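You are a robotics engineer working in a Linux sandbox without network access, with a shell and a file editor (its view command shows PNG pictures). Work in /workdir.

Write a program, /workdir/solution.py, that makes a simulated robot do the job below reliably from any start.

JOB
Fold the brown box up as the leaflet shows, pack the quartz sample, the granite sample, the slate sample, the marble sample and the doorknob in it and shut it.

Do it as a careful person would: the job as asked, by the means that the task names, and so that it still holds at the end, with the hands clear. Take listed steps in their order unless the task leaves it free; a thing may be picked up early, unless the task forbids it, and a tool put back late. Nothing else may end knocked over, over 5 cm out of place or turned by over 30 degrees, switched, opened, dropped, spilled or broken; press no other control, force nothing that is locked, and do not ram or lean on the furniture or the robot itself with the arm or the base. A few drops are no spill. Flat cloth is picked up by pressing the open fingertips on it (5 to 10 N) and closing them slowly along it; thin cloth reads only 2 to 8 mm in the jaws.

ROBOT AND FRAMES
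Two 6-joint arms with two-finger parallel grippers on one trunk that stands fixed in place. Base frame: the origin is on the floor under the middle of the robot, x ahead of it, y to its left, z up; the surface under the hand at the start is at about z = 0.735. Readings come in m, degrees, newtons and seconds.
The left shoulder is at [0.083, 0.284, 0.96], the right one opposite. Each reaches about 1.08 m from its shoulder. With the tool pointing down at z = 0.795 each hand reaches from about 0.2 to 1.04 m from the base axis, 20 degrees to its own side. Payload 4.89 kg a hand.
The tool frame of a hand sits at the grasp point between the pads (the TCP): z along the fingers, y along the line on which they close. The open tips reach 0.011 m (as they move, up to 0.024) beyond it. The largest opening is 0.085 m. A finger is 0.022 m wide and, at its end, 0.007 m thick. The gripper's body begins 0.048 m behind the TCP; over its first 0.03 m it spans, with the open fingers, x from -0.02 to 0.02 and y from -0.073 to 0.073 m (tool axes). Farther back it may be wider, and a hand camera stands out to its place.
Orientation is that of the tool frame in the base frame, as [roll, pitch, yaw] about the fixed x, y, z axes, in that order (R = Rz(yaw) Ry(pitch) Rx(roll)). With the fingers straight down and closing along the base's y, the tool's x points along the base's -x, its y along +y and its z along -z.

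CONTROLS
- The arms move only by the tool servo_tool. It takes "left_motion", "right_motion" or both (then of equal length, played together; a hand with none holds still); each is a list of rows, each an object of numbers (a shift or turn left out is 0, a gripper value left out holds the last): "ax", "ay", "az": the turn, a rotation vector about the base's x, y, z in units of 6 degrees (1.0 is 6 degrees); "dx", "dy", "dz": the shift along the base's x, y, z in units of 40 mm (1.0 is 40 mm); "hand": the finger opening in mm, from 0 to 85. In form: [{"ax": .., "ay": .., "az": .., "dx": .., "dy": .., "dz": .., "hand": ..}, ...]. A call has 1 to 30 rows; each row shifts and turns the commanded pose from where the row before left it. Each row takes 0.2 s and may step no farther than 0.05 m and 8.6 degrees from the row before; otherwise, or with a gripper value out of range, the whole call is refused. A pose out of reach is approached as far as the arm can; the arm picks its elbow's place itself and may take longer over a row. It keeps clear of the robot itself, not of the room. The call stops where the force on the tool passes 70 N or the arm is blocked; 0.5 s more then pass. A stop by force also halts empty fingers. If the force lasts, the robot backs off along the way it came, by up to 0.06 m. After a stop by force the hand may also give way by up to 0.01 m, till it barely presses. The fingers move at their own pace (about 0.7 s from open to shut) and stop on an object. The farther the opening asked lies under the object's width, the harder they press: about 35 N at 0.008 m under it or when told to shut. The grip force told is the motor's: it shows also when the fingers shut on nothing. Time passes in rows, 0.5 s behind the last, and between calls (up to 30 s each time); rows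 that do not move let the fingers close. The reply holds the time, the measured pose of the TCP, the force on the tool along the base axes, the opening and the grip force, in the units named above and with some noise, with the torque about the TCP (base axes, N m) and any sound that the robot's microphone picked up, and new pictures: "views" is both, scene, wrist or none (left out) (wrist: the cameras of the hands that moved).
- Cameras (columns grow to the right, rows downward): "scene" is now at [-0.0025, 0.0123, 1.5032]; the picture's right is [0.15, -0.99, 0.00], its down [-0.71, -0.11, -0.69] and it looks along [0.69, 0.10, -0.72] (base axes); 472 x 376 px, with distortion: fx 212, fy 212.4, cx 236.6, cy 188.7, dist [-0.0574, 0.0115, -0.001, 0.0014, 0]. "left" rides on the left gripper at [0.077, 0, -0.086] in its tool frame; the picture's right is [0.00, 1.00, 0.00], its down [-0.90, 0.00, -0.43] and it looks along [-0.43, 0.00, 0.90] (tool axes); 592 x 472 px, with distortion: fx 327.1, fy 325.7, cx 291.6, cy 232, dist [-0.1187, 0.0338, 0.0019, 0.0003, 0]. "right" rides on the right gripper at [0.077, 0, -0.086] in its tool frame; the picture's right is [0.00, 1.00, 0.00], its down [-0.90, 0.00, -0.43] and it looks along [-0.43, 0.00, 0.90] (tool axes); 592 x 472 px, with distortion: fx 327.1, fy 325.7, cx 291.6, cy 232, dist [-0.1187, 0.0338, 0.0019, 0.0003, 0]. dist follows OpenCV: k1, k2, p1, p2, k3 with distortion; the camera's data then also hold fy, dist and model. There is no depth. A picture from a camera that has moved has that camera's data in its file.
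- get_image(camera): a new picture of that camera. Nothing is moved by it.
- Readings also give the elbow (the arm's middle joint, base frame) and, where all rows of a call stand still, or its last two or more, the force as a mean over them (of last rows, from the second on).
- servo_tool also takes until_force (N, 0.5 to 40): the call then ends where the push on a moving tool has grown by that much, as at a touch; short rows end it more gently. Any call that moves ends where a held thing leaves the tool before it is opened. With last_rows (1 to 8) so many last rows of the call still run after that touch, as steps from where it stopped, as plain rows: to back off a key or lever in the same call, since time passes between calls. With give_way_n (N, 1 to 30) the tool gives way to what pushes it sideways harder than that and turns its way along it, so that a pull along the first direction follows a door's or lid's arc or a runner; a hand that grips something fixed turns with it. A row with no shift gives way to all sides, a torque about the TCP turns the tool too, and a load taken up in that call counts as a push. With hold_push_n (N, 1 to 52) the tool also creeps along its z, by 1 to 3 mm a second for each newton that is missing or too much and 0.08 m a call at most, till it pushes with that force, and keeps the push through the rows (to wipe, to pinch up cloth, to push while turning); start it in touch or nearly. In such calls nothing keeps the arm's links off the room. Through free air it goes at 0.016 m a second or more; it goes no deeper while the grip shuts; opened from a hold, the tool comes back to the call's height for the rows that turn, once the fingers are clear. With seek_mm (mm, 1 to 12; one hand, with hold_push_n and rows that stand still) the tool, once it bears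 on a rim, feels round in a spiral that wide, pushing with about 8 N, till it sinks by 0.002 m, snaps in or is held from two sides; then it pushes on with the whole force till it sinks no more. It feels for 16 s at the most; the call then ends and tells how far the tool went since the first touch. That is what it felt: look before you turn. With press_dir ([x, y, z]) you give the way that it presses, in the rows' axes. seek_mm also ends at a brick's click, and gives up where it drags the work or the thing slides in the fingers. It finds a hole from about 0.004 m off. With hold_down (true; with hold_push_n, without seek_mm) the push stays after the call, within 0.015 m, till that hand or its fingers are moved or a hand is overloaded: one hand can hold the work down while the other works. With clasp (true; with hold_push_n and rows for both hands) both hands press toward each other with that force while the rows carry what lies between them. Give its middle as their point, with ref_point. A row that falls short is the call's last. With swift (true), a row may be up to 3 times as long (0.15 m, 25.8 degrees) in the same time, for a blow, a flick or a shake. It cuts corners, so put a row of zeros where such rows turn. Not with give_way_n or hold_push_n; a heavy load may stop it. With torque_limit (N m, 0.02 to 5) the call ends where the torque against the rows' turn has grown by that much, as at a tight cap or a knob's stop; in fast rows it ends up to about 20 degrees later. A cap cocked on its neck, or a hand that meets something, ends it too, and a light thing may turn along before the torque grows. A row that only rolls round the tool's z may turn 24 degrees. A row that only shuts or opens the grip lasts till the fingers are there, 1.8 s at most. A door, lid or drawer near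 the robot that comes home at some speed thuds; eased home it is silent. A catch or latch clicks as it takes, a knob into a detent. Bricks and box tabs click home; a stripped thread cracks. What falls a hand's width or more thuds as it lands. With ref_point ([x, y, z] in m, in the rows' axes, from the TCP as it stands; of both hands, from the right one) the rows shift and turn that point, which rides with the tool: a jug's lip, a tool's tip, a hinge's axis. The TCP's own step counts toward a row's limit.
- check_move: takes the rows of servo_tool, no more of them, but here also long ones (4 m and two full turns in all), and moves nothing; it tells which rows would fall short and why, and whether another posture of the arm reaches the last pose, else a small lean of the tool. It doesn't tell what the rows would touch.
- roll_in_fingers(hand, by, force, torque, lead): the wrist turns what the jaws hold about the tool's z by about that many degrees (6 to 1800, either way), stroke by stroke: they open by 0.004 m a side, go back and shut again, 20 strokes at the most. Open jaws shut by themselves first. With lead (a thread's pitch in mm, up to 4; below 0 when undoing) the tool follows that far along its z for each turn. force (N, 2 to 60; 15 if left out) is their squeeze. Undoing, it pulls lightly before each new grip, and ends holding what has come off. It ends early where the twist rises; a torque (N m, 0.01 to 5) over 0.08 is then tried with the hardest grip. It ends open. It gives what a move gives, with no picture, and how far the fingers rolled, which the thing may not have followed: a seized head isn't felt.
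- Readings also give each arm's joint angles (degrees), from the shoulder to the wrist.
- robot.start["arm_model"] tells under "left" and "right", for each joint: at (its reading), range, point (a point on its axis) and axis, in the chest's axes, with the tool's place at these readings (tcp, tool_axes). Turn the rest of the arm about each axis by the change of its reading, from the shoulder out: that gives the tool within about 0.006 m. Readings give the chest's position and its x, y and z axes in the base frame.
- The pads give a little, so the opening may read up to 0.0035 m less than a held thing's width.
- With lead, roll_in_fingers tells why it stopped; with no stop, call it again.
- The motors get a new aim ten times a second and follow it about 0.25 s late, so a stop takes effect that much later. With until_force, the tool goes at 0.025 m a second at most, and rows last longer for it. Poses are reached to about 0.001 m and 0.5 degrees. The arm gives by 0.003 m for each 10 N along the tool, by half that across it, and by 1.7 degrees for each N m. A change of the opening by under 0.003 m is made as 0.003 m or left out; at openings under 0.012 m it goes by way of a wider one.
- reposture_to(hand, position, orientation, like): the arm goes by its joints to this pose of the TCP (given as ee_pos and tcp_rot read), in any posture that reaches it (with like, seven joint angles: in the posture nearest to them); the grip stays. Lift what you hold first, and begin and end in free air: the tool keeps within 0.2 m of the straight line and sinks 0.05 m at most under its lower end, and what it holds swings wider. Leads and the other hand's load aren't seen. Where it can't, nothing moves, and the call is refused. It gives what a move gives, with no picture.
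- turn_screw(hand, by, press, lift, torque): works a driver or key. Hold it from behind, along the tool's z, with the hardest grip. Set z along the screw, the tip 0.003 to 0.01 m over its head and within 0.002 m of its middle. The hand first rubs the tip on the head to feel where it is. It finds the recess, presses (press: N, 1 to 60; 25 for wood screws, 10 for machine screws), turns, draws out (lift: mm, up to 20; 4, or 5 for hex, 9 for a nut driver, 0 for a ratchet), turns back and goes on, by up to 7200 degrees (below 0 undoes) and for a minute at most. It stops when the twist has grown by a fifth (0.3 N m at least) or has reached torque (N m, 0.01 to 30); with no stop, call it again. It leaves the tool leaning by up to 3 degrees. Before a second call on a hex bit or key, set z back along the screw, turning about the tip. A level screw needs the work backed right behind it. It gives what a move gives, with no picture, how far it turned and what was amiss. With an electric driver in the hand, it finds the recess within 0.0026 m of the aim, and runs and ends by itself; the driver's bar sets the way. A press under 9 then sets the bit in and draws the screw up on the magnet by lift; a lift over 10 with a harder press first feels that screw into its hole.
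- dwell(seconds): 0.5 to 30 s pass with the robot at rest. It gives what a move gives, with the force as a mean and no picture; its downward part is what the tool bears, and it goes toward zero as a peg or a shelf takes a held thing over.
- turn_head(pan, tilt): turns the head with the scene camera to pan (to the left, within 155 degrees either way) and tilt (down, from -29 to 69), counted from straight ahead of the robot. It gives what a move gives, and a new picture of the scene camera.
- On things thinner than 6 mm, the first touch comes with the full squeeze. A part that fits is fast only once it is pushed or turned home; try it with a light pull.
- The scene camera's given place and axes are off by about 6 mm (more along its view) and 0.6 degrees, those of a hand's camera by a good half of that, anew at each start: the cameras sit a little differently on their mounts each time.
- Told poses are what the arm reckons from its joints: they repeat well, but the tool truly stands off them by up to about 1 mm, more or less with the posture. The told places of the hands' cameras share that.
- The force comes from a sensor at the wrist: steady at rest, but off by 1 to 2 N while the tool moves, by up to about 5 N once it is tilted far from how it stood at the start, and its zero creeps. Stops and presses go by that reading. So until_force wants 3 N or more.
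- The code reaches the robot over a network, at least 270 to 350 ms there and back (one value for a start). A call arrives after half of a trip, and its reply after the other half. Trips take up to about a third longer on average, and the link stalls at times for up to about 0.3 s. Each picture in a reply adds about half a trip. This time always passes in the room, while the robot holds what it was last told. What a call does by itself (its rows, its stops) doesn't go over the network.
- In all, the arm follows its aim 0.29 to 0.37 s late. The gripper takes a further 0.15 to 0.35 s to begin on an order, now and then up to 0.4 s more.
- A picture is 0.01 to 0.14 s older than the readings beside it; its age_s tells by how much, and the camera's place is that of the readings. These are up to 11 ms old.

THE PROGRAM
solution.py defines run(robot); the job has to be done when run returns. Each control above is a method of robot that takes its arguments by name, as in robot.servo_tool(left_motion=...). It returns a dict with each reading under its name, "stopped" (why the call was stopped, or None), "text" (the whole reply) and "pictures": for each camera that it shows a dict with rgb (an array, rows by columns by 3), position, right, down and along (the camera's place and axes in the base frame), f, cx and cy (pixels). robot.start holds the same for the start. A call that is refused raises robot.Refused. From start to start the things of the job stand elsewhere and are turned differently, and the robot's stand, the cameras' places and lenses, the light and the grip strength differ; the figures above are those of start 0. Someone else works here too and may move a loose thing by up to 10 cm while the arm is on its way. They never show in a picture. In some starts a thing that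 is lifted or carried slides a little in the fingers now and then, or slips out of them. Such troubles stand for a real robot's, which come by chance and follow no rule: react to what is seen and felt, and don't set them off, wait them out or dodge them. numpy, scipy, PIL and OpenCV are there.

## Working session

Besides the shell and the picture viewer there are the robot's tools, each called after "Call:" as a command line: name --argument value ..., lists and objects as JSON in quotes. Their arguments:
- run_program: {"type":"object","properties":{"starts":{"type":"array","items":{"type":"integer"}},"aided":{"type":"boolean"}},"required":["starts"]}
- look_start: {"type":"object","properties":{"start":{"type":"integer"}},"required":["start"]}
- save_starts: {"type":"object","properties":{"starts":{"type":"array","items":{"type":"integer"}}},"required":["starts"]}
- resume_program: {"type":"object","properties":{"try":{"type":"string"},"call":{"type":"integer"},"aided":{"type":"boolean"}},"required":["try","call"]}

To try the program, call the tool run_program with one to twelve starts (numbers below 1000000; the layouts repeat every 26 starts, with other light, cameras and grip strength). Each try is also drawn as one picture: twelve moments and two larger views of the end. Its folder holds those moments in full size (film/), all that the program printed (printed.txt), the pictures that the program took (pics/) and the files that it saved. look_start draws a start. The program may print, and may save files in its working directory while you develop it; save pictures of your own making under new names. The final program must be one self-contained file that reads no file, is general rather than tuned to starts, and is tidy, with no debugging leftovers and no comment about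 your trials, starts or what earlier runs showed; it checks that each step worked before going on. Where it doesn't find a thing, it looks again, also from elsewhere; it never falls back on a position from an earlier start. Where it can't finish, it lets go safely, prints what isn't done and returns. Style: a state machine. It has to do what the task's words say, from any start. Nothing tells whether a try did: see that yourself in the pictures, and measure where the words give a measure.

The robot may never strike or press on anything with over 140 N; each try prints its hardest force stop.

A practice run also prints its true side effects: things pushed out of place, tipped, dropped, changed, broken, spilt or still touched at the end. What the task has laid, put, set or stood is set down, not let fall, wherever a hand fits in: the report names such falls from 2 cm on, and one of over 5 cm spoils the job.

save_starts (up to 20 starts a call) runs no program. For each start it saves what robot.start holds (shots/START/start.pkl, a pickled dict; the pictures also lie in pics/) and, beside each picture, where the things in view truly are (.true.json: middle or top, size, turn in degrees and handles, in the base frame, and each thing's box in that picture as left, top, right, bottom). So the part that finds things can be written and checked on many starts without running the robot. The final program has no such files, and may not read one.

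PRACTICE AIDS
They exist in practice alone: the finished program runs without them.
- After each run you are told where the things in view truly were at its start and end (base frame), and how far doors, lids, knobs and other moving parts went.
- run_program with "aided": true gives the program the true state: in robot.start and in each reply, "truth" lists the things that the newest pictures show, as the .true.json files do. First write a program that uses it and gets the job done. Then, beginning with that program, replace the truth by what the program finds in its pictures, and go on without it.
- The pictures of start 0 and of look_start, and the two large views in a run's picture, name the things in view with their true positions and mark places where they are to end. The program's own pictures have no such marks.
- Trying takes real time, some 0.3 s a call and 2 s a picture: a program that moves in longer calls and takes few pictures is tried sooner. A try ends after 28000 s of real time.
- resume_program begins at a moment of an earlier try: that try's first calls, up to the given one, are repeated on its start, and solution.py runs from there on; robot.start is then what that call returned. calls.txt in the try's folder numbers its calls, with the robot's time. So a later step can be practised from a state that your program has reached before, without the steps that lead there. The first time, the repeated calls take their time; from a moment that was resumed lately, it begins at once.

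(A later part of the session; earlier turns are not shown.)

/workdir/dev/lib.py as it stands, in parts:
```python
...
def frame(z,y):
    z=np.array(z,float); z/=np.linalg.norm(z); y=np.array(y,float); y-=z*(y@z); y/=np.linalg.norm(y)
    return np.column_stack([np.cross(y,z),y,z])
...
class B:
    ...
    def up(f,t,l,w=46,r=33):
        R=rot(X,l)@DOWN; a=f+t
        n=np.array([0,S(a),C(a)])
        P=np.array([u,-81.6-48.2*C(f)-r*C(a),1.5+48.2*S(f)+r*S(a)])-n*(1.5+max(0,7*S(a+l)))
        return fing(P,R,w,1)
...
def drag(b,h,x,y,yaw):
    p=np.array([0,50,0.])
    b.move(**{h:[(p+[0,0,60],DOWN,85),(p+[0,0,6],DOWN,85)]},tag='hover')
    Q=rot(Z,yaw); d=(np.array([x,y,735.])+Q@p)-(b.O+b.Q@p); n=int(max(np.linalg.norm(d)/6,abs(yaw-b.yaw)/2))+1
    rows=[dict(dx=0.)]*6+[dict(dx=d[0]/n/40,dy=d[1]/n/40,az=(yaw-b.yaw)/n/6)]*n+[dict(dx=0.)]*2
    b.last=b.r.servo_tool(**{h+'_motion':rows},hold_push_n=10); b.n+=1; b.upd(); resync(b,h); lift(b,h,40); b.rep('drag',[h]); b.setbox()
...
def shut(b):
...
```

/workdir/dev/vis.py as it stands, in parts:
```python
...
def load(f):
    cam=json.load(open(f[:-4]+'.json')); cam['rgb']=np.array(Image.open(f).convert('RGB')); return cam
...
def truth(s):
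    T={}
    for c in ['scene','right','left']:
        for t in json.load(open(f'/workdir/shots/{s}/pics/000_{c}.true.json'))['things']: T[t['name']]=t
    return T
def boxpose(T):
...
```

View /workdir/dev/t.png

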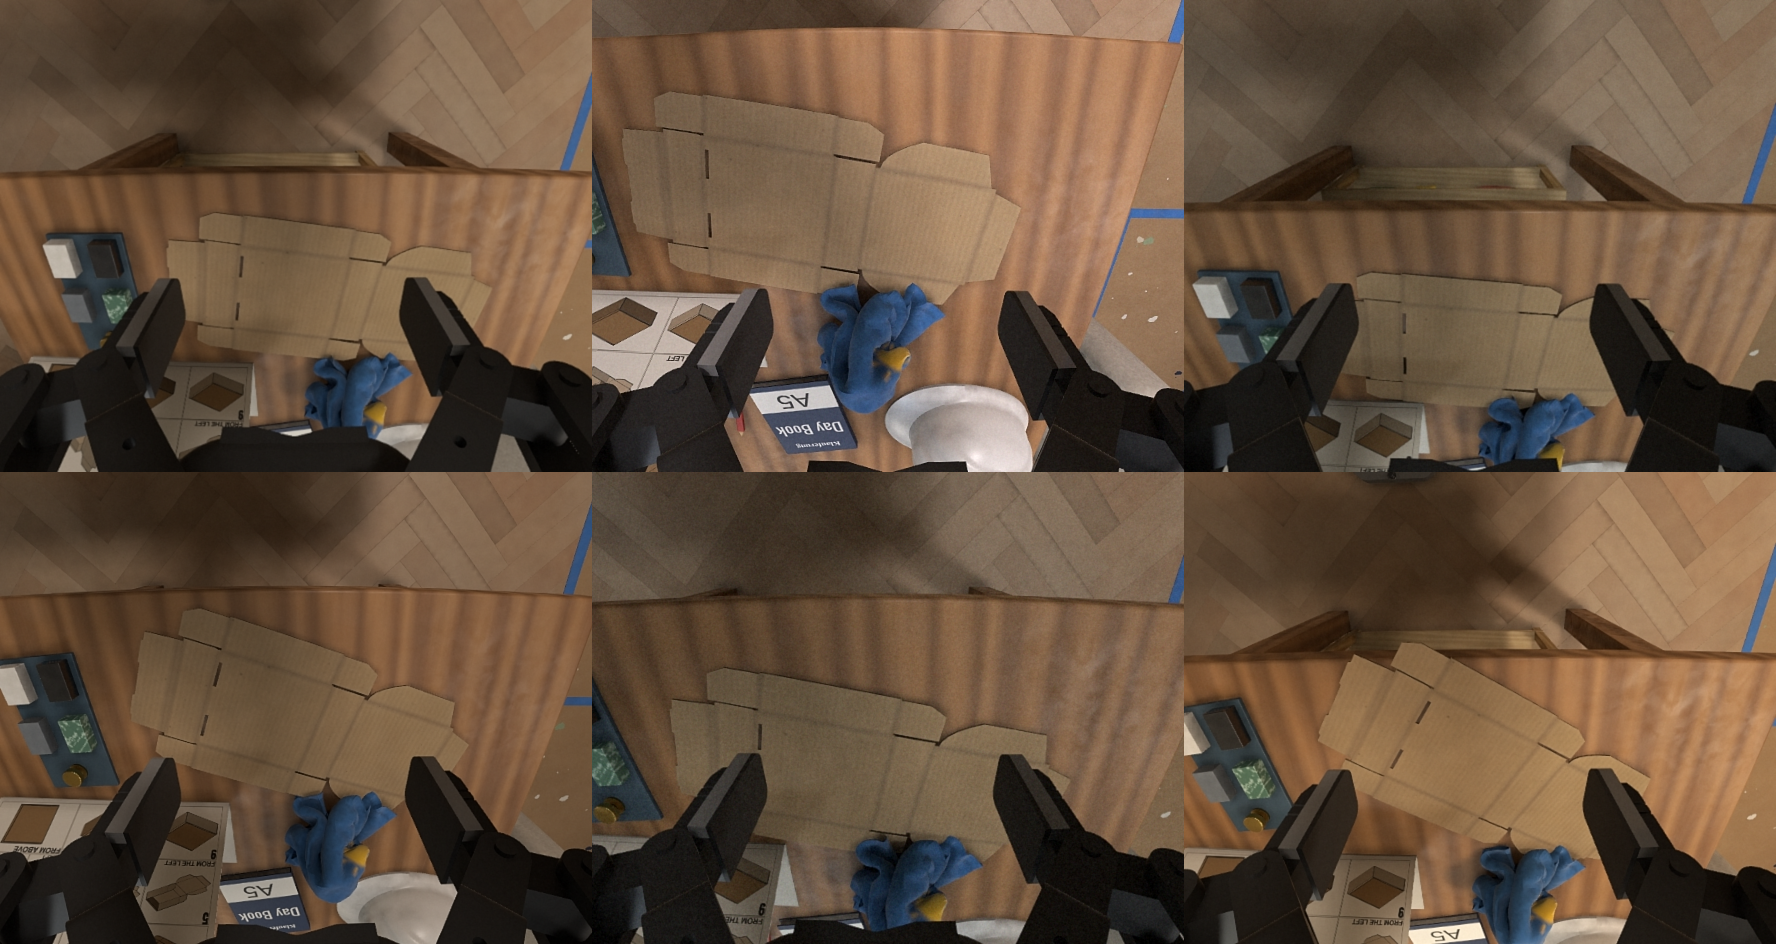

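```bash
cd /workdir
sed -n '100,112p' runs/023_start0/calls.txt | cut -c1-400; grep -h "held thing" runs/02*/calls.txt | head -3 | cut -c1-600; grep -h -i "short" runs/0*/calls.txt runs/0*/printed.txt | head -5 | cut -c1-600; python3 -c "
import pickle;s=pickle.load(open('shots/0/start.pkl','rb'));print(s['text'][:2500]); print(s['arm_model']['left'])"
```

```text
100 300.8 s servo_tool
101 305.2 s servo_tool
102 311.1 s dwell
103 313.9 s servo_tool
104 316.0 s servo_tool
clock: 0.0
left_ee_pos: [0.6531, 0.3835, 1.0529]
left_tcp_rot: [-180.0, 0.0, -180.0]
left_ft_force: [0.0, 0.0, 0.0]
left_wrist_torque: [0.0, 0.0, 0.0]
left_opening: 0.0851
left_gripper_force: 0.1
left_joint angles: [-9.5, 12.9, 0.0, 88.8, 101.6, 90.0, -9.5]
left_elbow: [0.1549, 0.4291, 1.3738]
right_ee_pos: [0.6019, -0.1737, 1.0533]
right_tcp_rot: [-180.0, 0.0, 179.9]
right_ft_force: [0.0, 0.0, 0.0]
right_wrist_torque: [0.0, 0.0, 0.0]
right_opening: 0.0851
right_gripper_force: 0.0
right_joint angles: [11.4, 13.1, 0.0, 88.5, 101.6, 90.0, 11.5]
right_elbow: [0.1531, -0.394, 1.3739]
chest position: [-0.0, -0.0001, 0.9601]
chest axes: [[1.0, -0.0002, 0.0], [0.0002, 1.0, 0.0], [0.0, 0.0, 1.0]]
head pan, tilt: [8.4, 46.1]
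{'at': [-9.54, 12.91, 0.0, 88.76, 101.64, 90.01, -9.55], 'range': [[-170.0, 170.0], [-95.0, 112.0], [0.0, 0.0], [2.0, 164.0], [-66.0, 273.0], [-170.0, 170.0], [-175.0, 175.0]], 'point': [[0.06, 0.42, 0.0], [0.0829, 0.2839, 0.0], [0.0829, 0.2839, 0.0], [0.1548, 0.4288, 0.4142], [0.5334, 0.4924, 0.3349], [0.5545, 0.3672, 0.3349], [0.653, 0.3838, 0.2349]], 'axis': [[0.0, 0.0, -1.0], [-0.1657, 0.9862, 0.0], [0.0, 0.0, 0.0], [-0.1657, 0.9862, 0.0], [0.1657, -0.9862, 0.0], [0.9862, 0.1657, -0.0006], [0.0006, -0.0001, 1.0]], 'slides': [False, False, False, False, False, False, False], 'tcp': [0.6529, 0.3838, 0.0928], 'tool_axes': [[-1.0, 0.0002, 0.0006], [0.0002, 1.0, 0.0001], [-0.0006, 0.0001, -1.0]]}
```

```bash
mkdir -p /workdir/dev/src && cd /workdir/dev/src && cat > a_base.py <<'E'
"""Fold the flat brown box, pack the four samples and the doorknob in it and shut it.

Lengths are in millimetres and angles in degrees. Most poses are given in the box frame: its origin is on the
table under the middle of the box's base, u points away from the robot, v toward the lid and z up.

Card springs back, so every crease is bent well past its right angle while the other hand holds the work down.
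After each step a hand camera measures where the box is and how its panels stand.
"""
from collections import Counter, namedtuple
import re

import cv2
import numpy as np
from scipy import ndimage, optimize
from scipy.spatial.transform import Rotation

X, Y, Z = np.eye(3)
HANDS = ('left', 'right')
TABLE_Z = 735.0


class Setback(Exception):
    """A step could not be carried out."""


def sin(angle):
    return np.sin(np.radians(angle))


def cos(angle):
    return np.cos(np.radians(angle))


def vec(*parts):
    return np.array(parts, float)


def turned(axis, angle):
    return Rotation.from_rotvec(np.asarray(axis) * np.radians(angle)).as_matrix()


def wrapped(angle, period=360):
    return (angle + period / 2) % period - period / 2


# ------------------------------------------------------------------ the box

CARD = 3.0
WALL_TOP = 51.0
Panel = namedtuple('Panel', 'parent hinge out outline')


def both_halves(half):
    return half + [(-u, v) for u, v in reversed(half)]


def cut_pattern():
    """Each panel's parent, a point of its crease, the way it extends from there and its outline, all laid flat."""
    panels = {
        'base': Panel(None, (0, 0), (0, 1), both_halves([(76.5, -81.6), (76.5, 81.6)])),
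        'front wall': Panel('base', (0, -81.6), (0, -1), both_halves([(76.5, -81.6), (76.5, -129.8)])),
        'wall top': Panel('front wall', (0, -129.8), (0, -1), both_halves([(73.5, -129.8), (73.5, -136.6)])),
        'inner wall': Panel('wall top', (0, -136.6), (0, -1), both_halves(
            [(73.5, -136.6), (70.5, -183), (58, -183), (58, -185.7), (25, -185.7), (25, -183)])),
        'back wall': Panel('base', (0, 81.6), (0, 1), both_halves([(76.5, 81.6), (76.5, 129.7)])),
        'lid': Panel('back wall', (0, 129.7), (0, 1), both_halves([(72, 129.7), (72, 282.8)])),
        'flap': Panel('lid', (0, 282.8), (0, 1), both_halves([(66.5, 282.8), (55.5, 321.5)])),
    }
    for name, s in (('near', -1), ('far', 1)):
        side = f'{name} side'
        for panel, parent, (u, v), (du, dv), outline in (
                (side, 'base', (76.5, 0), (1, 0), [(76.5, -78.3), (124.5, -78.3), (124.5, 78.3), (76.5, 78.3)]),
                (f'{name} front ear', side, (76.5, -78.3), (0, -1),
                 [(79.5, -78.3), (79.5, -138.5), (112, -138.5), (122.5, -119), (122.5, -78.3)]),
                (f'{name} back ear', side, (76.5, 78.3), (0, 1),
                 [(79.5, 78.3), (79.5, 132.5), (112, 132.5), (122.5, 113), (122.5, 78.3)]),
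                (f'{name} wing', 'lid', (72, 235), (1, 0),
                 [(72, 135), (88, 142), (102, 157), (111.5, 178), (111.5, 259), (72, 275)])):
            panels[panel] = Panel(parent, (s * u, v), (s * du, dv), [(s * a, b) for a, b in outline])
    return panels


PANELS = cut_pattern()


class Crease(namedtuple('Crease', 'point out up')):
    """A point of a crease, and the panel's direction and inner normal before it is bent."""

    def direction(self, angle):
        return self.out * cos(angle) + self.up * sin(angle)

    def normal(self, angle):
        return self.up * cos(angle) - self.out * sin(angle)

    def back(self, angle, radius):
        """The point on the panel's outer face at this distance from the crease."""
        return self.point + radius * self.direction(angle) - CARD / 2 * self.normal(angle)

    def moved(self, shift):
        return self._replace(point=self.point + shift)


def placing(name, angles):
    """The turn and shift that take a panel from the flat pattern to where it stands, in the box frame."""
    panel = PANELS[name]
    if panel.parent is None:
        return np.eye(3), np.zeros(3)
    turn, shift = placing(panel.parent, angles)
    bend = turned(np.cross(vec(*panel.out, 0), Z), angles.get(name, 0))
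    hinge = vec(*panel.hinge, CARD / 2)
    return turn @ bend, shift + turn @ (hinge - bend @ hinge)


def crease_of(name, angles=None):
    panel = PANELS[name]
    turn, shift = placing(panel.parent, angles or {})
    return Crease(turn @ vec(*panel.hinge, CARD / 2) + shift, turn @ vec(*panel.out, 0), turn @ Z)


class Frame(namedtuple('Frame', 'x y yaw')):
    """A frame that lies on the table."""

    @property
    def axes(self):
        return turned(Z, self.yaw)

    def to_base(self, points):
        return np.asarray(points) @ self.axes.T + vec(self.x, self.y, TABLE_Z)

    def from_base(self, points):
        return (np.asarray(points) - vec(self.x, self.y, TABLE_Z)) @ self.axes

E
cat > b_hands.py <<'E'

# ------------------------------------------------------------------ the hands

Pose = namedtuple('Pose', 'tip axes opening', defaults=[0])
DOWN = turned(Y, 180)
FINGER_HALF_WIDTH = 11.0
FINGER_HALF_THICKNESS = 7.0
GIVE = 0.45                 # how far the arm yields to a sideways push, per newton
SHUT_FINGERS = np.array([(x, side * np.interp(depth, [0, 25, 60], [6.5, 7.5, 28]), -depth)
                         for x in (-FINGER_HALF_WIDTH, FINGER_HALF_WIDTH) for side in (-1, 1) for depth in range(50)])


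def leaning(right=0, back=0, yaw=0):
    """Fingers down, the wrist leaning to the right (-v) and back toward the robot (-u); yaw turns all of it."""
    return turned(Z, yaw) @ turned(Y, -back) @ turned(X, right) @ DOWN


def finger_reach(opening):
    """How far the fingertips reach beyond the TCP: they swing on an arc."""
    return np.sqrt(57.5 ** 2 - (min(opening, 85) / 2 - 5.5) ** 2) - 33


def finger_at(point, axes, opening, side):
    """The pose that puts the tip of one finger (on side +-1 of the tool's y) at this point."""
    return Pose(point - side * opening / 2 * axes[:, 1], axes, opening)


def shifted(pose, u=0, v=0, z=0):
    return pose._replace(tip=pose.tip + vec(u, v, z))


def at_height(pose, z):
    return pose._replace(tip=vec(*pose.tip[:2], z))


class Hands:
    """Moves the fingertips along paths that are given in a frame on the table."""

    def __init__(self, robot):
        self.robot, self.reply, self.frame = robot, robot.start, Frame(0, 0, 0)
        self.aim, self.told_opening, self.heard = {}, {}, []
        for hand in HANDS:
            self.aim[hand] = self.tcp(hand)
            self.told_opening[hand] = min(round(self.opening(hand)), 85)

    def call(self, control, **arguments):
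        self.reply = getattr(self.robot, control)(**arguments)
        for line in self.reply['text'].splitlines():
            if line.startswith('heard'):
                self.heard += re.findall(r'click|thud', line)
        return self.reply

    def tcp(self, hand):
        axes = Rotation.from_euler('xyz', self.reply[hand + '_tcp_rot'], degrees=True).as_matrix()
        return 1000 * np.array(self.reply[hand + '_ee_pos']), axes

    def opening(self, hand):
        return 1000 * self.reply[hand + '_opening']

    def force(self, hand):
        return np.array(self.reply[hand + '_ft_force']) @ self.frame.axes

    def pose(self, hand):
        """Where the hand is, with the opening that it was last told."""
        position, axes = self.tcp(hand)
        opening = self.told_opening[hand]
        tip = self.frame.from_base(position + finger_reach(opening) * axes[:, 2])
        return Pose(tip, self.frame.axes.T @ axes, opening)

    def target(self, pose):
        axes = self.frame.axes @ pose.axes
        return self.frame.to_base(pose.tip) - finger_reach(pose.opening) * axes[:, 2], axes

    def rows(self, paths, step, turn):
        """Rows that take the hands through their paths in step, and the row at which each waypoint is reached."""
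        legs = {}
        for hand, path in paths.items():
            stops = [self.aim[hand]] + [self.target(pose) for pose in path]
            legs[hand] = [(b[0] - a[0], Rotation.from_matrix(b[1] @ a[1].T).as_rotvec(degrees=True))
                          for a, b in zip(stops, stops[1:])]
        counts = np.max([[max(1, np.linalg.norm(shift) / step, np.linalg.norm(spin) / turn) for shift, spin in leg]
                         for leg in legs.values()], axis=0)
        counts = np.ceil(counts).astype(int)
        rows = {hand: [] for hand in paths}
        for hand, path in paths.items():
            opening = self.told_opening[hand]
            for pose, (shift, spin), count in zip(path, legs[hand], counts):
                row = dict(zip(('dx', 'dy', 'dz', 'ax', 'ay', 'az'), (np.r_[shift / 40, spin / 6] / count).tolist()))
                first = row if pose.opening == opening else dict(row, hand=float(pose.opening))
                rows[hand] += [first] + [row] * (count - 1)
                opening = pose.opening
        return rows, np.cumsum(counts)

    def play(self, rows, options):
        """Returns None if all rows ran, else the number of the row in which the robot stopped."""
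        total = len(next(iter(rows.values())))
        for first in range(0, total, 30):
            motions = {hand + '_motion': part[first:first + 30] for hand, part in rows.items()}
            stopped = self.call('servo_tool', **motions, **options)['stopped']
            if stopped:
                row = re.search(r'row (\d+)', stopped)
                return first + (int(row.group(1)) if row else 1)
        return None

    def move(self, step=45, turn=8, rest=0, carrying=False, options=None, **paths):
        """Runs through the hands' waypoints; returns False if a touch or the loss of the load ended it early."""
        options = options or {}
        for _ in range(4):
            rows, ends = self.rows(paths, step, turn)
            stop = self.play({hand: part + [{'dx': 0.0}] * rest for hand, part in rows.items()}, options)
            if stop is None:
                for hand, path in paths.items():
                    self.arrive(hand, path[-1], pressed='hold_push_n' in options)
                return True
            leg = min(np.searchsorted(ends, stop), len(ends) - 1)
            for hand, path in paths.items():
                self.aim[hand], self.told_opening[hand] = self.tcp(hand), path[leg].opening
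            if 'held thing' not in self.reply['stopped']:
                if 'until_force' in options:
                    return False
                raise Setback(self.reply['stopped'])
            if carrying:
                return False
            paths = {hand: path[leg:] for hand, path in paths.items()}
        raise Setback('the move is stopped again and again')

    def arrive(self, hand, pose, pressed):
        self.told_opening[hand] = pose.opening
        self.aim[hand] = self.tcp(hand) if pressed else self.target(pose)
        miss = np.linalg.norm(self.aim[hand][0] - self.tcp(hand)[0])
        if miss > 5 + 1.5 * GIVE * np.linalg.norm(self.force(hand)):
            self.aim[hand] = self.tcp(hand)
            raise Setback(f'the {hand} hand fell short by {miss:.0f} mm')

    def go(self, hand, *path, **how):
        return self.move(**{hand: path}, **how)

    def rise(self, hand, height):
        pose = self.pose(hand)
        self.go(hand, at_height(pose, max(pose.tip[2], height)))

    def grip(self, hand, opening):
        self.call('servo_tool', **{hand + '_motion': [{'hand': float(opening)}]})
        self.told_opening[hand] = opening
        return self.opening(hand)

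    def wait(self, seconds):
        if seconds:
            self.call('dwell', seconds=seconds)

    def hold_down(self, hand, newtons=35):
        """Presses down from just above the card and keeps pressing until this hand moves again."""
        self.call('servo_tool', **{hand + '_motion': [{'dx': 0.0}] * 6},
                  hold_push_n=newtons, hold_down=True, press_dir=[0, 0, -1])
        self.aim[hand] = self.tcp(hand)
        if self.force(hand)[2] < 0.7 * newtons:
            raise Setback(f'the {hand} hand does not bear on the card')

    def picture(self, hand):
        return self.call('get_image', camera=hand)['pictures'][hand]

E
```

```text
(no output)
```

```bash
cd /workdir/dev/src && df -h /workdir | tail -1 && cat > d_moves.py <<'E'

# ------------------------------------------------------------------ ways to bend card

def reach_of(name):
    """How far a panel extends from its crease."""
    panel = PANELS[name]
    return max(np.subtract(corner, panel.hinge) @ panel.out for corner in panel.outline)


def astride(crease, lean):
    """Tool axes with the jaws across a crease and the wrist leaning outward, and the side of the outer finger."""
    side = np.sign(crease.out @ (X + Y))
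    return leaning(right=-side * lean, yaw=-90 if abs(crease.out @ X) > 0.5 else 0), side


def peel(hands, crease, length, lift=38, push=13):
    """Starts a panel that lies flat on the table: a left fingertip presses on its cut edge and carries it up."""
    axes, side = astride(crease, 7)

    def pose(angle, radius, z):
        return finger_at(crease.back(angle, radius) + z * Z, axes, 40, side)

    hands.go('left', pose(0, length + 7, 70), pose(0, length + 7, 5), rest=3)
    unloaded = hands.force('left')
    z, radius = -0.7, length - 4
    hands.go('left', pose(0, length + 6, z), step=3.5, rest=3)
    z += np.clip(0.3 * ((hands.force('left') - unloaded)[2] - 1.5), -0.5, 2)
    for _ in range(3):
        hands.go('left', pose(0, radius, z), step=3.5, rest=3)
        missing = push - (hands.force('left') - unloaded) @ crease.out
        if missing < 2:
            break
        radius -= min(4, GIVE * missing)
    hands.go('left', *[pose(angle, radius, z) for angle in np.linspace(0, lift, 7)[1:]], step=5, rest=2)
    carried = (hands.force('left') - unloaded) @ crease.out > 4
    hands.go('left', pose(0, length + 7, length * sin(lift)), step=15)
    return carried


def bend_over(hands, crease, length, start, top, seconds, lean, bite=10, opening=24, pinch=0):
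    """The left hand's outer finger takes a panel by its edge and bends it over."""
    axes, side = astride(crease, lean)

    def pose(angle, clear=0):
        if angle < 90 - lean:
            point = crease.back(angle, length + clear - np.interp(angle, [20, 50], [pinch, 0])) + bite * axes[:, 2]
        else:
            point = crease.back(angle, length - bite)
        return finger_at(point, axes, opening, side)

    outside = pose(start, clear=9 + pinch)
    hands.go('left', at_height(outside, max(hands.pose('left').tip[2], 30)), rest=3)
    hands.go('left', outside, step=20)
    hands.go('left', *map(pose, np.linspace(start, top, 17)), step=10, rest=2)
    hands.wait(seconds)
    away = finger_at(crease.point + length * crease.out + (length + 25) * Z, axes, opening, side)
    hands.go('left', *map(pose, np.linspace(top, min(top - 65, 70), 6)), away, step=20)


def bend_near_side(hands, start, top, seconds):
    """The shut right hand comes up under the side that overhangs the table and bends it over."""
    crease = crease_of('near side').moved(-40 * Y)

    def pose(angle):
        axes = leaning(back=np.interp(angle, [90, 160], [50, 20]))
        return Pose(crease.back(angle, 36) + FINGER_HALF_WIDTH * axes[:, 0], axes)

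    hands.go('right', shifted(pose(start), u=-22, z=90), shifted(pose(start), u=-22))
    hands.go('right', *map(pose, np.linspace(start, top, 17)), step=12, rest=2)
    hands.wait(seconds)
    hands.go('right', *map(pose, np.linspace(top, 75, 5)[1:]), shifted(pose(75), u=-10, z=50), step=20)


def pushing(crease, angle, radius, axes, length, span):
    """The pose at which the shut fingers just touch a panel's outer face; span is its extent in z or v."""
    direction, normal = crease.direction(angle), crease.normal(angle)
    along = np.abs(np.cross(crease.out, crease.up))
    hull = SHUT_FINGERS @ axes.T
    outward, sideways = radius + hull @ direction, hull @ along
    behind = (outward > 0) & (outward < length) & (sideways > span[0]) & (sideways < span[1])
    return Pose(crease.back(angle, radius) - (hull @ normal)[behind].max() * normal, axes)


def sweep(hands, hand, pose, start, top, leave, seconds=0, step=12):
    """Comes down outside a standing panel, pushes it round to top and leaves upward from the angle leave."""
    hands.go(hand, at_height(pose(start), 85), pose(start))
    hands.go(hand, *map(pose, np.linspace(start, top, int((top - start) / 13) + 2)[1:]), step=step, rest=3)
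    hands.wait(seconds)
    back = np.linspace(top, leave, int((top - leave) / 22) + 2)[1:]
    hands.go(hand, *map(pose, back), at_height(pose(leave), 85), step=20)


def bend_ear(hands, name, start, top, seconds=0):
    """Folds an ear in from its standing side."""
    hand, axes, radius = ('right', leaning(30, 15), 38) if 'front' in name else ('left', leaning(-30), 34)
    crease = crease_of(name, {PANELS[name].parent: 90}).moved(24 * Z)
    sweep(hands, hand, lambda angle: pushing(crease, angle, radius, axes, 57, (-21, 22)), start, top, 60, seconds)


def nudge_side(hands, name, top):
    """Pushes a side that sagged outward back upright."""
    crease = crease_of(name).moved(-50 * Y)
    sweep(hands, 'right', lambda angle: pushing(crease, angle, 36, leaning(30, 15), 48, (-40, 40)),
          65, top, 70, step=6)


def raise_front_wall(hands, top):
    """The shut right hand lifts the front wall by the part of the inner wall that overhangs the table."""
    crease, axes = crease_of('front wall').moved(-60 * X), leaning(back=50)

    def pose(angle):
        point = crease.back(angle, 85) - FINGER_HALF_THICKNESS * sin(max(angle, 0)) * crease.normal(angle)
        return Pose(point + FINGER_HALF_WIDTH * axes[:, 0], axes)

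    hands.go('right', shifted(pose(-11), u=-35, z=100), shifted(pose(-11), u=-35))
    hands.go('right', *map(pose, np.linspace(-11, top, 12)), step=16, rest=2)
    out = shifted(pose(0.4 * top), u=-35)
    hands.go('right', *map(pose, np.linspace(top, 0.4 * top, 5)[1:]), out, shifted(out, z=50), step=20)


ROLL_U = -15.0
WALL_V = -78.3              # the middle of the doubled front wall


def roll_front_wall(hands):
    """One right finger stands the front wall up, the other rolls the inner wall down, then both pinch them.

    Returns the thickness of what was pinched.
    """
    def behind(wall, top, lean):
        crease = crease_of('wall top', {'front wall': wall}).moved(ROLL_U * X)
        clear = max(0, FINGER_HALF_THICKNESS * sin(wall + top + lean))
        return finger_at(crease.back(top, 33) - clear * crease.normal(top), leaning(lean), 46, 1)

    def astride_wall(lean, z, opening):
        return finger_at(vec(ROLL_U, -83.1, z), leaning(lean), opening, -1)

    start = behind(30, 8, 28)
    hands.go('right', shifted(start, v=-25, z=80), shifted(start, v=-25), behind(36, 10, 30))
    hands.go('right', behind(55, 12, 40), behind(72, 18, 50), behind(85, 28, 55), astride_wall(55, 36, 46), step=12)
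    for lean, z, opening in ((45, 30, 46), (35, 25, 46), (22, 22, 46), (10, 22, 36), (0, 5, 36), (0, 5, 24)):
        hands.go('right', astride_wall(lean, z, opening), step=5, turn=4, rest=2)
        if hands.force('right')[2] > 25:
            break
    else:
        hands.go('right', Pose(vec(ROLL_U, WALL_V + 1, 5), DOWN), step=2, rest=6)
    pinched = hands.opening('right')
    hands.go('right', hands.pose('right')._replace(opening=30), rest=5)
    hands.rise('right', 70)
    return pinched


def press_front_wall(hands, u):
    """Presses on the wall's top to send its tabs home."""
    above = Pose(vec(u, WALL_V, 62), DOWN)
    hands.go('right', at_height(above, 70), above, rest=3)
    hands.go('right', at_height(above, WALL_TOP - 4), step=3, rest=3)
    hands.rise('right', 75)


def under_lid(wall, lid, u, radius):
    """The shut left hand behind the lid's end, for these angles of back wall and lid."""
    lean, bite = 50, 15
    axes, crease = leaning(-lean), crease_of('lid', {'back wall': wall}).moved(u * X)
    edge = crease.back(lid, radius)
    tip = edge + bite * (axes[:, 2] if wall + lid < 90 - lean else -crease.direction(lid))
    return Pose(tip + FINGER_HALF_THICKNESS * np.clip((180 - wall - lid - lean) / 15, -1, 1) * axes[:, 1], axes)


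def raise_back_wall(hands, top):
    """Swings back wall and lid up by the wing that overhangs the table, and lets them sink back."""
    def pose(wall):
        return under_lid(wall, 0, -92, 141.7)

    hands.go('left', shifted(pose(-2), v=30, z=90), shifted(pose(-2), v=25))
    hands.go('left', *map(pose, np.linspace(-2, top, 13)), step=18, rest=2)
    hands.go('left', *map(pose, (80, 65, 50, 35, 25)), shifted(pose(25), v=70), step=30)


def over_corner(lid, radius=56, back=0):
    """The open left hand with one finger behind the back wall and the other on the lid."""
    opening = 70
    point = crease_of('lid', {'back wall': 90}).back(lid, radius)
    axes = leaning(-np.degrees(np.arccos((83.1 - point[1]) / opening)))
    return finger_at(point - back * axes[:, 2], axes, opening, -1)


def swing_lid_over(hands, wall):
    """Stands the back wall up and creases the lid, so that both stay leaning over the box."""
    start = max(8, wall - 19)
    low = under_lid(start, 0, 0, 153.1)
    hands.go('left', shifted(low, v=40, z=90), shifted(low, v=30))
    hands.go('left', *[under_lid(angle, 0, 0, 153.1) for angle in np.linspace(start, 90, 9)],
             *[under_lid(90, angle, 0, 153.1) for angle in (10, 20, 30, 40, 50, 60, 68)], step=18, rest=2)
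    hands.go('left', *[under_lid(90, angle, 0, 153.1) for angle in (55, 40, 25, 10)], over_corner(40, back=90),
             step=25)


def tuck_lid(hands):
    """The left hand brings the lid down while the right one pushes its flap in past the front wall."""
    def at_flap(v, z):
        return Pose(vec(0, v, z) - FINGER_HALF_THICKNESS * leaning(15)[:, 1], leaning(15))

    hands.move(left=[over_corner(40, back=90)], right=[at_flap(-150, 120)])
    hands.move(left=[over_corner(40, back=30), over_corner(40), over_corner(53), over_corner(66)],
               right=[at_flap(-135, 110), at_flap(-125, 85), at_flap(-125, 85), at_flap(-110, 80)], step=10, rest=2)
    hands.go('right', at_flap(-88, 79), at_flap(-75, 69), at_flap(-60, 62), step=5, rest=2)
    hands.move(left=[over_corner(74)], right=[at_flap(-61, 58)], step=4, turn=2, rest=2)
    hands.move(left=[over_corner(80, 58)], right=[at_flap(-66, 57)], step=4, turn=2, rest=2)
    hands.go('right', at_flap(-95, 62), at_flap(-110, 100), step=10)
    hands.go('left', over_corner(91, 62), step=4, turn=2, rest=2)
    hands.go('left', over_corner(91, 62, back=80), step=10)


def press_lid(hands):
    above = Pose(vec(0, -55, 100), leaning(20))
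    hands.go('right', above, at_height(above, 62))
    hands.go('right', at_height(above, WALL_TOP - 1), step=3, rest=2)
    hands.go('right', above, step=10)

E
cat > e_job.py <<'E'

# ------------------------------------------------------------------ the job

SIDES = ('near side', 'far side')
FRONT_EARS = ('near front ear', 'far front ear')
BACK_EARS = ('near back ear', 'far back ear')
WINGS = ('near wing', 'far wing')
SET_SHARE = 0.55            # the share of a bend that the card keeps
OVERHANG_X = 46.0           # the base's middle lies this far from the table's edge while the box is folded
SAMPLE_PLACES = ((-31, -37), (31, -37), (-31, 15), (31, 15))
KNOB_PLACE = (0, 55)

OVER_BLANK = Pose(vec(10, 60, 230), leaning(back=3))
OVER_FRONT = Pose(vec(15, -100, 185), leaning(12))
OVER_BACK = Pose(vec(15, 125, 185), leaning(-12))
OVER_LID = Pose(vec(10, 285, 185), leaning(-15))
OVER_TRAY = Pose(vec(15, -30, 185), leaning(8))
LEFT_ASIDE = Pose(vec(0, 370, 150), DOWN)


class Job:
    """The state machine. A state does one step, checks it and returns the name of the next state."""

    STEPS = {
        'survey': 'find the box and the things to pack',
        'place_blank': 'slide the flat box to the edge of the table',
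        'calibrate': 'measure the flat box closely',
        'fold_far_side': 'fold the far side up',
        'fold_near_side': 'fold the near side up',
        'fold_front_ears': 'fold the front ears in',
        'square_sides': 'square the sides',
        'raise_front': 'raise the front wall',
        'lock_front': 'roll the inner wall in and lock it',
        'shift_box': 'slide the box over to the things',
        'fold_back_ears': 'fold the back ears in',
        'raise_back': 'raise the back wall',
        'hold_lid': 'lay the lid back',
        'fold_wings': 'fold the wings in',
        'fold_flap': 'fold the flap in',
        'free_lid': 'let go of the lid',
        'pack': 'pack the samples and the doorknob',
        'swing_lid': 'swing the lid over',
        'shut_lid': 'shut the lid',
        'slide_back': 'slide the box back from the edge',
    }
    MOST_VISITS = {'pack': 16}

    def __init__(self, robot):
        self.hands, self.eyes = Hands(robot), Eyes()
        self.visits = Counter()
        self.holder = None
        self.edge = None
        self.things, self.packed = {}, {}
        self.bent_to = {}

    def run(self, state='survey'):
        while state != 'done':
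            self.visits[state] += 1
            if self.visits[state] > self.MOST_VISITS.get(state, 4):
                return self.give_up(state)
            try:
                state = getattr(self, state)()
            except (Setback, self.hands.robot.Refused) as trouble:
                print(f'Could not {self.STEPS[state]}: {trouble}')
                self.back_off()
        print('The box is folded, packed and shut.')

    def back_off(self):
        """Lifts each hand that is not holding the work down clear of it."""
        for hand in HANDS:
            if hand != self.holder:
                try:
                    self.hands.rise(hand, 110)
                except Setback as trouble:
                    print(f'Could not lift the {hand} hand: {trouble}')

    def give_up(self, state):
        self.holder = None
        self.back_off()
        steps = list(self.STEPS)
        print('Not done: ' + '; '.join(self.STEPS[step] for step in steps[steps.index(state):]) + '.')

    # ---- looking and holding

    def view(self, hand, pose=None):
        if pose:
            self.hands.go(hand, pose, rest=1)
        return View(self.hands, hand)

    def look(self, hand, pose, *names, lid_only=False):
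        """Measures the box's place and the named panels' angles, from farther off if need be."""
        for rise in (0, 70):
            if self.eyes.track(self.view(hand, shifted(pose, z=rise)), names, lid_only):
                self.hands.frame = self.eyes.frame
                return self.eyes.angles
        raise Setback('the box is not to be seen')

    def hold(self, hand, u, v, axes, height=75):
        if self.holder != hand:
            self.let_go()
            self.hands.go(hand, Pose(vec(u, v, height), axes), Pose(vec(u, v, 8), axes))
            self.hands.hold_down(hand)
            self.holder = hand

    def let_go(self, height=75):
        if self.holder:
            hand, self.holder = self.holder, None
            self.hands.rise(hand, height)

    def next_bend(self, name, first, wanted, most):
        """How far to bend a panel: as far as first, and on later tries by what it has fallen short."""
        if name in self.bent_to:
            first = self.bent_to[name] + max(0, wanted - self.eyes.angles[name]) / SET_SHARE
        self.bent_to[name] = min(first, most)
        return self.bent_to[name]

    def fold_off_table(self, name, crease, top, seconds, lean, bite):
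        """Bends a panel over with the left hand, peeling it off the table first if it still lies there."""
        length, rest = reach_of(name), self.eyes.angles[name]
        if rest < 15 and not any(peel(self.hands, crease, length, push=push) for push in (13, 17)):
            self.bent_to.pop(name)
            return
        start = max(np.degrees(np.arcsin((bite + 4) / length)), min(rest - 15, 60))
        bend_over(self.hands, crease, length, start, top, seconds, lean, bite)
        self.eyes.angles[name] = SET_SHARE * top

    # ---- getting ready

    def survey(self):
        """Finds the flat box, the table's edge and the things."""
        hands, eyes = self.hands, self.eyes
        for x, y in ((None, None), (720, 220), (640, 120), (800, 300)):
            view = self.view('left', x and Pose(hands.frame.from_base(vec(x, y, TABLE_Z + 330)), leaning(back=8)))
            if eyes.find_blank(view):
                self.edge = eyes.table_edge(view)
                if self.edge:
                    break
        else:
            raise Setback('no flat box is to be seen on the table')
        self.find_things(THINGS)
        return 'place_blank'

    def find_things(self, names):
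        """Looks over the table to the right of the box until all the named things have been seen."""
        missing = set(names)
        for du, dv in ((0, 0), (-60, 110), (0, -120), (-110, -20)):
            spot = vec(self.edge + 165 + du, self.eyes.frame.y - (190 if self.packing else 290) + dv, TABLE_Z + 235)
            axes = self.hands.frame.axes.T @ leaning(back=14)
            found = self.eyes.things(self.view('right', Pose(self.hands.frame.from_base(spot), axes, 85)))
            self.things.update(found)
            missing -= set(found)
            if not missing:
                return
        raise Setback('not found: ' + ', '.join(sorted(missing)))

    @property
    def packing(self):
        return self.visits['free_lid'] > 0

    def things_reach_to(self):
        return max(thing.centre[1] for thing in self.things.values())

    def place_blank(self):
        """Drags the flat box square to the table's edge, so that its near panels can be reached from below."""
        hands = self.hands
        goal = Frame(self.edge + OVERHANG_X, self.things_reach_to() + 250, 0)
        hands.frame = self.eyes.frame
        press = Pose(vec(0, 50, 6), DOWN, 85)
        hands.go('left', at_height(press, 70), press)
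        hands.frame, shift = goal, np.hypot(*np.subtract(goal, hands.frame)[:2])
        overshoot = (goal.to_base(press.tip) - self.eyes.frame.to_base(press.tip)) * min(1, 4 / shift)
        hands.drag('left', shifted(press, *overshoot))
        hands.rise('left', 60)
        view = self.view('left', OVER_BLANK)
        if not self.eyes.find_blank(view):
            return 'survey'
        hands.frame = frame = self.eyes.frame
        placed = abs(frame.x - goal.x) < 7 and abs(frame.y - goal.y) < 15 and abs(frame.yaw) < 2.5
        return 'calibrate' if placed else 'place_blank'

    def calibrate(self):
        """Views of the flat box with each hand turned two ways tell how the cameras sit and where the box is."""
        views = [self.view('left', OVER_BLANK), self.view('left', Pose(vec(0, 70, 220), leaning(yaw=-90)))]
        self.hands.go('left', Pose(vec(90, 200, 170), leaning(yaw=-90), 40))
        views += [self.view('right', Pose(vec(0, -70, 220), leaning(yaw=90))),
                  self.view('right', Pose(vec(10, -30, 220), leaning(5, 3)))]
        if not self.eyes.calibrate(views):
            return 'survey'
        self.hands.frame = self.eyes.frame
        return 'fold_far_side'

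    # ---- folding, in the leaflet's order

    def fold_far_side(self):
        self.hold('right', -18, -30, leaning(40))
        top = self.next_bend('far side', 165, 91, 174)
        self.fold_off_table('far side', crease_of('far side').moved(30 * Y), top, 8, lean=10, bite=12)
        angles = self.look('left', Pose(vec(30, 90, 185), leaning(yaw=-90), 24), 'far side')
        return 'fold_near_side' if angles['far side'] > 85 else 'fold_far_side'

    def fold_near_side(self):
        hands = self.hands
        if self.holder != 'left':
            self.let_go()
            hands.move(right=[Pose(vec(-140, -60, 100), leaning(back=50))], left=[Pose(vec(20, 60, 110), leaning(-35))])
            self.hold('left', 10, 40, leaning(-35))
        top = self.next_bend('near side', 167, 91, 174)
        bend_near_side(hands, min(self.eyes.angles['near side'] - 22, 60), top, 8)
        self.eyes.angles['near side'] = 90
        angles = self.look('right', OVER_FRONT, *SIDES, *FRONT_EARS)
        return 'fold_front_ears' if angles['near side'] > 85 else 'fold_near_side'

    def fold_ears(self, names, first, wanted, least):
        for name in names:
            if self.eyes.angles[name] < least:
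                top = self.next_bend(name, first, wanted, 175)
                bend_ear(self.hands, name, min(self.eyes.angles[name] - 17, 55), top, 3 * (top == 175))
                self.eyes.angles[name] = wanted

    def fold_front_ears(self):
        self.fold_ears(FRONT_EARS, 160, 83, 75)
        angles = self.look('right', OVER_FRONT, *SIDES, *FRONT_EARS)
        return 'square_sides' if min(angles[name] for name in FRONT_EARS) >= 75 else 'fold_front_ears'

    def square_sides(self):
        """Folding the ears pulls the sides outward, and then the ears stand too high for the wall top."""
        for name in reversed(SIDES):
            if self.eyes.angles[name] < 88:
                nudge_side(self.hands, name, 93 + 4 * self.visits['square_sides'])
        angles = self.look('right', OVER_FRONT, *SIDES, *FRONT_EARS)
        square = min(angles[name] for name in SIDES) > 87.5 - self.visits['square_sides']
        return 'raise_front' if square else 'square_sides'

    def raise_front(self):
        raise_front_wall(self.hands, 85)
        self.eyes.angles['front wall'] = 48
        angles = self.look('right', OVER_FRONT, 'front wall')
        return 'lock_front' if angles['front wall'] > 36 else 'raise_front'

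    def lock_front(self):
        hands = self.hands
        hands.heard.clear()
        if not 7.5 < roll_front_wall(hands) < 11:
            return 'lock_front'
        for u in (ROLL_U, 40, -40):
            press_front_wall(hands, u)
            if hands.heard.count('click') >= 2:
                break
        self.eyes.angles.update({'front wall': 90, 'wall top': 81, 'inner wall': 98},
                                **dict.fromkeys(SIDES + FRONT_EARS, 90))
        angles = self.look('right', OVER_FRONT, 'front wall')
        return 'shift_box' if angles['front wall'] > 84 else 'lock_front'

    def shift_box(self):
        """Draws the box toward the things by its front wall, so that the right hand can reach the lid."""
        hands = self.hands
        goal = Frame(self.edge + OVERHANG_X, self.things_reach_to() + 155, 0)
        pinch = Pose(vec(ROLL_U, WALL_V, 15), DOWN, 30)
        hands.go('right', at_height(pinch, 80), pinch)
        hands.go('right', pinch._replace(opening=0), rest=6)
        self.let_go(100)
        hands.frame = self.eyes.frame = goal
        hands.go('right', pinch._replace(opening=0), step=12, rest=2)
        hands.go('right', pinch, rest=5)
        hands.rise('right', 90)
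        self.look('left', OVER_BACK, *BACK_EARS)
        frame = hands.frame
        return 'fold_back_ears' if np.hypot(frame.x - goal.x, frame.y - goal.y) < 12 else 'shift_box'

    def fold_back_ears(self):
        self.hold('right', 0, 5, leaning(22), height=95)
        self.fold_ears(BACK_EARS, 174, 92, 84)
        angles = self.look('left', OVER_BACK, *BACK_EARS)
        return 'raise_back' if min(angles[name] for name in BACK_EARS) >= 84 else 'fold_back_ears'

    def raise_back(self):
        raise_back_wall(self.hands, 97)
        self.hands.rise('left', 150)
        self.eyes.angles['back wall'] = 34
        angles = self.look('left', shifted(OVER_LID, v=30, z=50), 'back wall')
        return 'hold_lid' if angles['back wall'] > 22 else 'raise_back'

    def hold_lid(self):
        """The right hand presses the lid down on the table; the light tray rocks up behind it."""
        hands, axes = self.hands, leaning(35, 10)
        self.let_go(110)
        hands.move(left=[LEFT_ASIDE], right=[Pose(vec(0, 120, 190), axes)])
        hands.go('right', Pose(vec(0, 175, 140), axes))
        hands.go('right', Pose(vec(0, 190, 60), axes), Pose(vec(0, 190, 10), axes), step=15)
        hands.hold_down('right')
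        self.holder = 'right'
        self.look('left', OVER_LID, lid_only=True)
        return 'fold_wings'

    def fold_wings(self):
        hands, angles = self.hands, self.eyes.angles
        if angles['near wing'] < 88:
            hands.go('left', Pose(vec(-110, 260, 110), leaning(yaw=-90), 40))
            start = max(0, min(angles['near wing'] - 15, 50))
            bend_over(hands, crease_of('near wing'), reach_of('near wing'), start, 178,
                      2 + 3 * ('near wing' in self.bent_to), lean=22, opening=40, pinch=4)
            angles['near wing'], self.bent_to['near wing'] = 96, 178
        if angles['far wing'] < 88:
            hands.rise('left', 110)
            hands.go('left', Pose(vec(110, 260, 110), leaning(yaw=-90), 40))
            seconds = 2 + 3 * ('far wing' in self.bent_to)
            self.fold_off_table('far wing', crease_of('far wing'), self.next_bend('far wing', 178, 96, 178), seconds,
                                lean=12, bite=10)
        hands.rise('left', 110)
        self.look('left', OVER_LID, *WINGS, lid_only=True)
        return 'fold_flap' if min(angles[name] for name in WINGS) >= 88 else 'fold_wings'

    def fold_flap(self):
        """The flap is left short of square: pressing on the inner wall, it is what keeps the lid shut."""
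        self.fold_off_table('flap', crease_of('flap'), self.next_bend('flap', 130, 66, 150), 0, lean=12, bite=10)
        self.hands.rise('left', 110)
        angles = self.look('left', OVER_LID, 'flap', lid_only=True)
        return 'free_lid' if angles['flap'] > 58 else 'fold_flap'

    def free_lid(self):
        hands = self.hands
        hands.go('left', LEFT_ASIDE)
        if self.holder:
            self.holder, pose = None, hands.pose('right')
            hands.go('right', shifted(pose, v=-10, z=50), shifted(pose, v=-60, z=130), step=20)
        self.look('right', OVER_TRAY, 'back wall')
        return 'pack'

    # ---- packing

    def pack(self):
        """Packs one thing for each visit; when none is left, counts what lies in the box."""
        left_out = [name for name in THINGS if name not in self.packed]
        if not left_out:
            self.look('right', OVER_TRAY, 'back wall')
            return 'swing_lid'
        name = left_out[0]
        taken = set(self.packed.values())
        place = KNOB_PLACE if name == 'doorknob' else next(spot for spot in SAMPLE_PLACES if spot not in taken)
        if self.pick(name) and self.put(name, place):
            self.packed[name] = place
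        return 'pack'

    def grip_pose(self, name, u, v, bottom, yaw, opening):
        axes = leaning(back=18 if name == 'doorknob' else 10, yaw=yaw)
        return Pose(vec(u, v, bottom + 6) + 7 * axes[:, 2] * (1, 1, 0), axes, opening)

    def pick(self, name):
        hands, width = self.hands, THINGS[name].width

        def grip():
            thing = self.things[name]
            u, v, z = hands.frame.from_base(thing.centre)
            yaw = 0 if name == 'doorknob' else wrapped(thing.yaw - hands.frame.yaw, 180)
            return self.grip_pose(name, u, v, z - THINGS[name].height / 2, yaw, width + 18)

        hands.rise('right', 85)
        above = grip()
        found = self.eyes.things(self.view('right', above._replace(tip=above.tip - 105 * above.axes[:, 2])))
        if name not in found:
            self.find_things([name])
            return False
        self.things[name] = found[name]
        hands.go('right', shifted(grip(), z=28))
        hands.go('right', grip(), step=10, rest=1)
        if abs(hands.grip('right', width - 10) - width) > 4:
            hands.grip('right', width + 18)
            return False
        return True

    def set_down(self, pose, lowest):
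        """Lowers the held thing until it touches; returns where the hand then is."""
        self.hands.go('right', at_height(pose, lowest), step=3, options={'until_force': 4})
        return self.hands.pose('right')

    def put(self, name, place):
        hands, width = self.hands, THINGS[name].width
        start = hands.pose('right')
        u, v = place
        goal = self.grip_pose(name, u, max(v, -19), CARD, 90 if name == 'doorknob' else 0, start.opening)
        path = [at_height(start, 42), goal._replace(tip=vec((start.tip[0] + u) / 2, -135, 66))] \
            if start.tip[1] < -135 else [at_height(start, 66)]
        hands.go('right', *path, at_height(goal, 66), shifted(goal, z=13), step=20, carrying=True)
        if hands.opening('right') < width - 5:
            hands.grip('right', width + 18)
            return False
        pose = self.set_down(goal, 3)
        hands.go('right', pose._replace(opening=width + 8), rest=4)
        if v < -19:
            hands.go('right', at_height(hands.pose('right'), 17), rest=1)
            hands.grip('right', width - 10)
            pose = shifted(hands.pose('right'), z=3)
            hands.go('right', pose, shifted(pose, v=v + 19), step=6)
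            pose = self.set_down(shifted(pose, v=v + 19), 12)
            hands.go('right', pose._replace(opening=width + 6), rest=4)
        hands.go('right', at_height(hands.pose('right'), 85), step=20)
        return True

    # ---- shutting

    def swing_lid(self):
        self.hands.go('right', Pose(vec(15, -170, 185), leaning(25)))
        swing_lid_over(self.hands, self.eyes.angles['back wall'])
        self.eyes.angles.update({'back wall': 51, 'lid': 34})
        angles = self.look('right', Pose(vec(15, -170, 200), leaning(25)), 'back wall', 'lid')
        return 'shut_lid' if angles['lid'] > 20 else 'swing_lid'

    def lid_is_shut(self):
        self.eyes.angles.update({'back wall': 88, 'lid': 92, 'flap': 87})
        angles = self.look('right', OVER_TRAY, 'lid')
        return angles['back wall'] + angles['lid'] > 176

    def shut_lid(self):
        tuck_lid(self.hands)
        press_lid(self.hands)
        self.hands.go('left', Pose(vec(0, 260, 170), leaning(-15), 70))
        return 'slide_back' if self.lid_is_shut() else 'shut_lid'

    def slide_back(self):
        """Pushes the shut box by its near side until it stands wholly on the table."""
        hands = self.hands
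        push = Pose(vec(-78 - FINGER_HALF_WIDTH, 0, 16), leaning(back=15), 85)
        travel = self.edge + 90 - hands.frame.x
        hands.go('right', shifted(push, u=-20, z=70), shifted(push, u=-20))
        hands.go('right', shifted(push, u=travel), step=8)
        hands.go('right', shifted(push, u=travel - 20), shifted(push, u=travel - 20, z=70))
        hands.frame = self.eyes.frame = hands.frame._replace(x=hands.frame.x + travel)
        if not self.lid_is_shut():
            return 'shut_lid'
        return 'done' if hands.frame.x > self.edge + 77 else 'slide_back'


def run(robot):
    Job(robot).run()
E
python3 - <<'E'
p='b_hands.py'; s=open(p).read()
s=s.replace('''    def picture(self, hand):''','''    def drag(self, hand, goal, newtons=10):
        """Presses the open fingertips on the card below them and slides it along to the goal."""
        position, axes = self.target(goal)
        shift = (position - self.aim[hand][0]) * (1, 1, 0)
        spin = Rotation.from_matrix(axes @ self.aim[hand][1].T).as_rotvec(degrees=True)[2]
        count = int(np.clip(max(np.linalg.norm(shift) / 6, abs(spin) / 2), 2, 22))
        row = {'dx': shift[0] / count / 40, 'dy': shift[1] / count / 40, 'az': spin / count / 6}
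        self.call('servo_tool', **{hand + '_motion': [STILL] * 6 + [row] * count + [STILL] * 2}, hold_push_n=newtons)
        self.aim[hand] = self.tcp(hand)

    def picture(self, hand):''')
s=s.replace("[{'dx': 0.0}]","[STILL]").replace("FINGER_HALF_WIDTH = 11.0","STILL = {'dx': 0.0}\nFINGER_HALF_WIDTH = 11.0")
s=s.replace("self.arrive(hand, path[-1], pressed='hold_push_n' in options)","self.arrive(hand, path[-1])")
s=s.replace("def arrive(self, hand, pose, pressed):","def arrive(self, hand, pose):").replace("self.aim[hand] = self.tcp(hand) if pressed else self.target(pose)","self.aim[hand] = self.target(pose)")
open(p,'w').write(s)
E
```

```text
/dev/vda        252G  1.6G   80G   2% /
```

```bash
cd /workdir/dev && cat > src/c_vision.py <<'E'

# ------------------------------------------------------------------ seeing

Size = namedtuple('Size', 'length width height')
Thing = namedtuple('Thing', 'centre yaw')
THINGS = {'granite sample': Size(56, 36, 20), 'marble sample': Size(56, 36, 20), 'quartz sample': Size(56, 36, 20),
          'slate sample': Size(56, 36, 20), 'doorknob': Size(32, 32, 22)}


class View:
    def __init__(self, hands, hand):
        self.hand = hand
        self.picture = hands.picture(hand)


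class Eyes:
    def __init__(self):
        self.frame, self.angles = None, dict.fromkeys(PANELS, 0.0)

E
python3 - <<'E'
import sys; sys.path.insert(0,'.'); from vis import *
from collections import defaultdict
D=defaultdict(list)
for s in range(26):
    T=truth(s); c,yaw=boxpose({k:t for k,t in T.items() if 'centre' in t})
    for k,t in T.items():
        if 'pivot' in t:
            d=(np.array(t['pivot'])-c)*1000; D[k].append([d[0]*np.cos(yaw)+d[1]*np.sin(yaw),-d[0]*np.sin(yaw)+d[1]*np.cos(yaw)])
for k,v in D.items(): print(k,len(v),np.mean(v,0).round(1),np.std(v,0).round(1))
E
```

```text
brown box back wall 26 [-0.2 81.5] [0.4 0.3]
brown box left back ear 26 [-101.3   78.2] [0.3 0.5]
brown box lid 15 [ -0.2 129.7] [0.3 0.4]
brown box left lid wing 25 [-72.1 206.5] [0.5 0.5]
brown box right back ear 9 [101.2  78.1] [0.4 0.3]
brown box right lid wing 8 [ 72.1 206.3] [0.3 0.3]
brown box left side 26 [-76.6   0. ] [0.3 0.4]
brown box lid flap 9 [1.000e-01 2.827e+02] [0.2 0.3]
brown box left front ear 19 [-101.4  -78.2] [0.4 0.5]
brown box front wall 18 [ -0.1 -81.6] [0.3 0.5]
brown box wall top 16 [  -0.2 -129.7] [0.4 0.4]
brown box inner wall 14 [  -0.  -136.6] [0.3 0.5]
brown box right side 5 [76.2 -0.2] [0.2 0.4]
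brown box right front ear 1 [101.  -78.5] [0. 0.]
```

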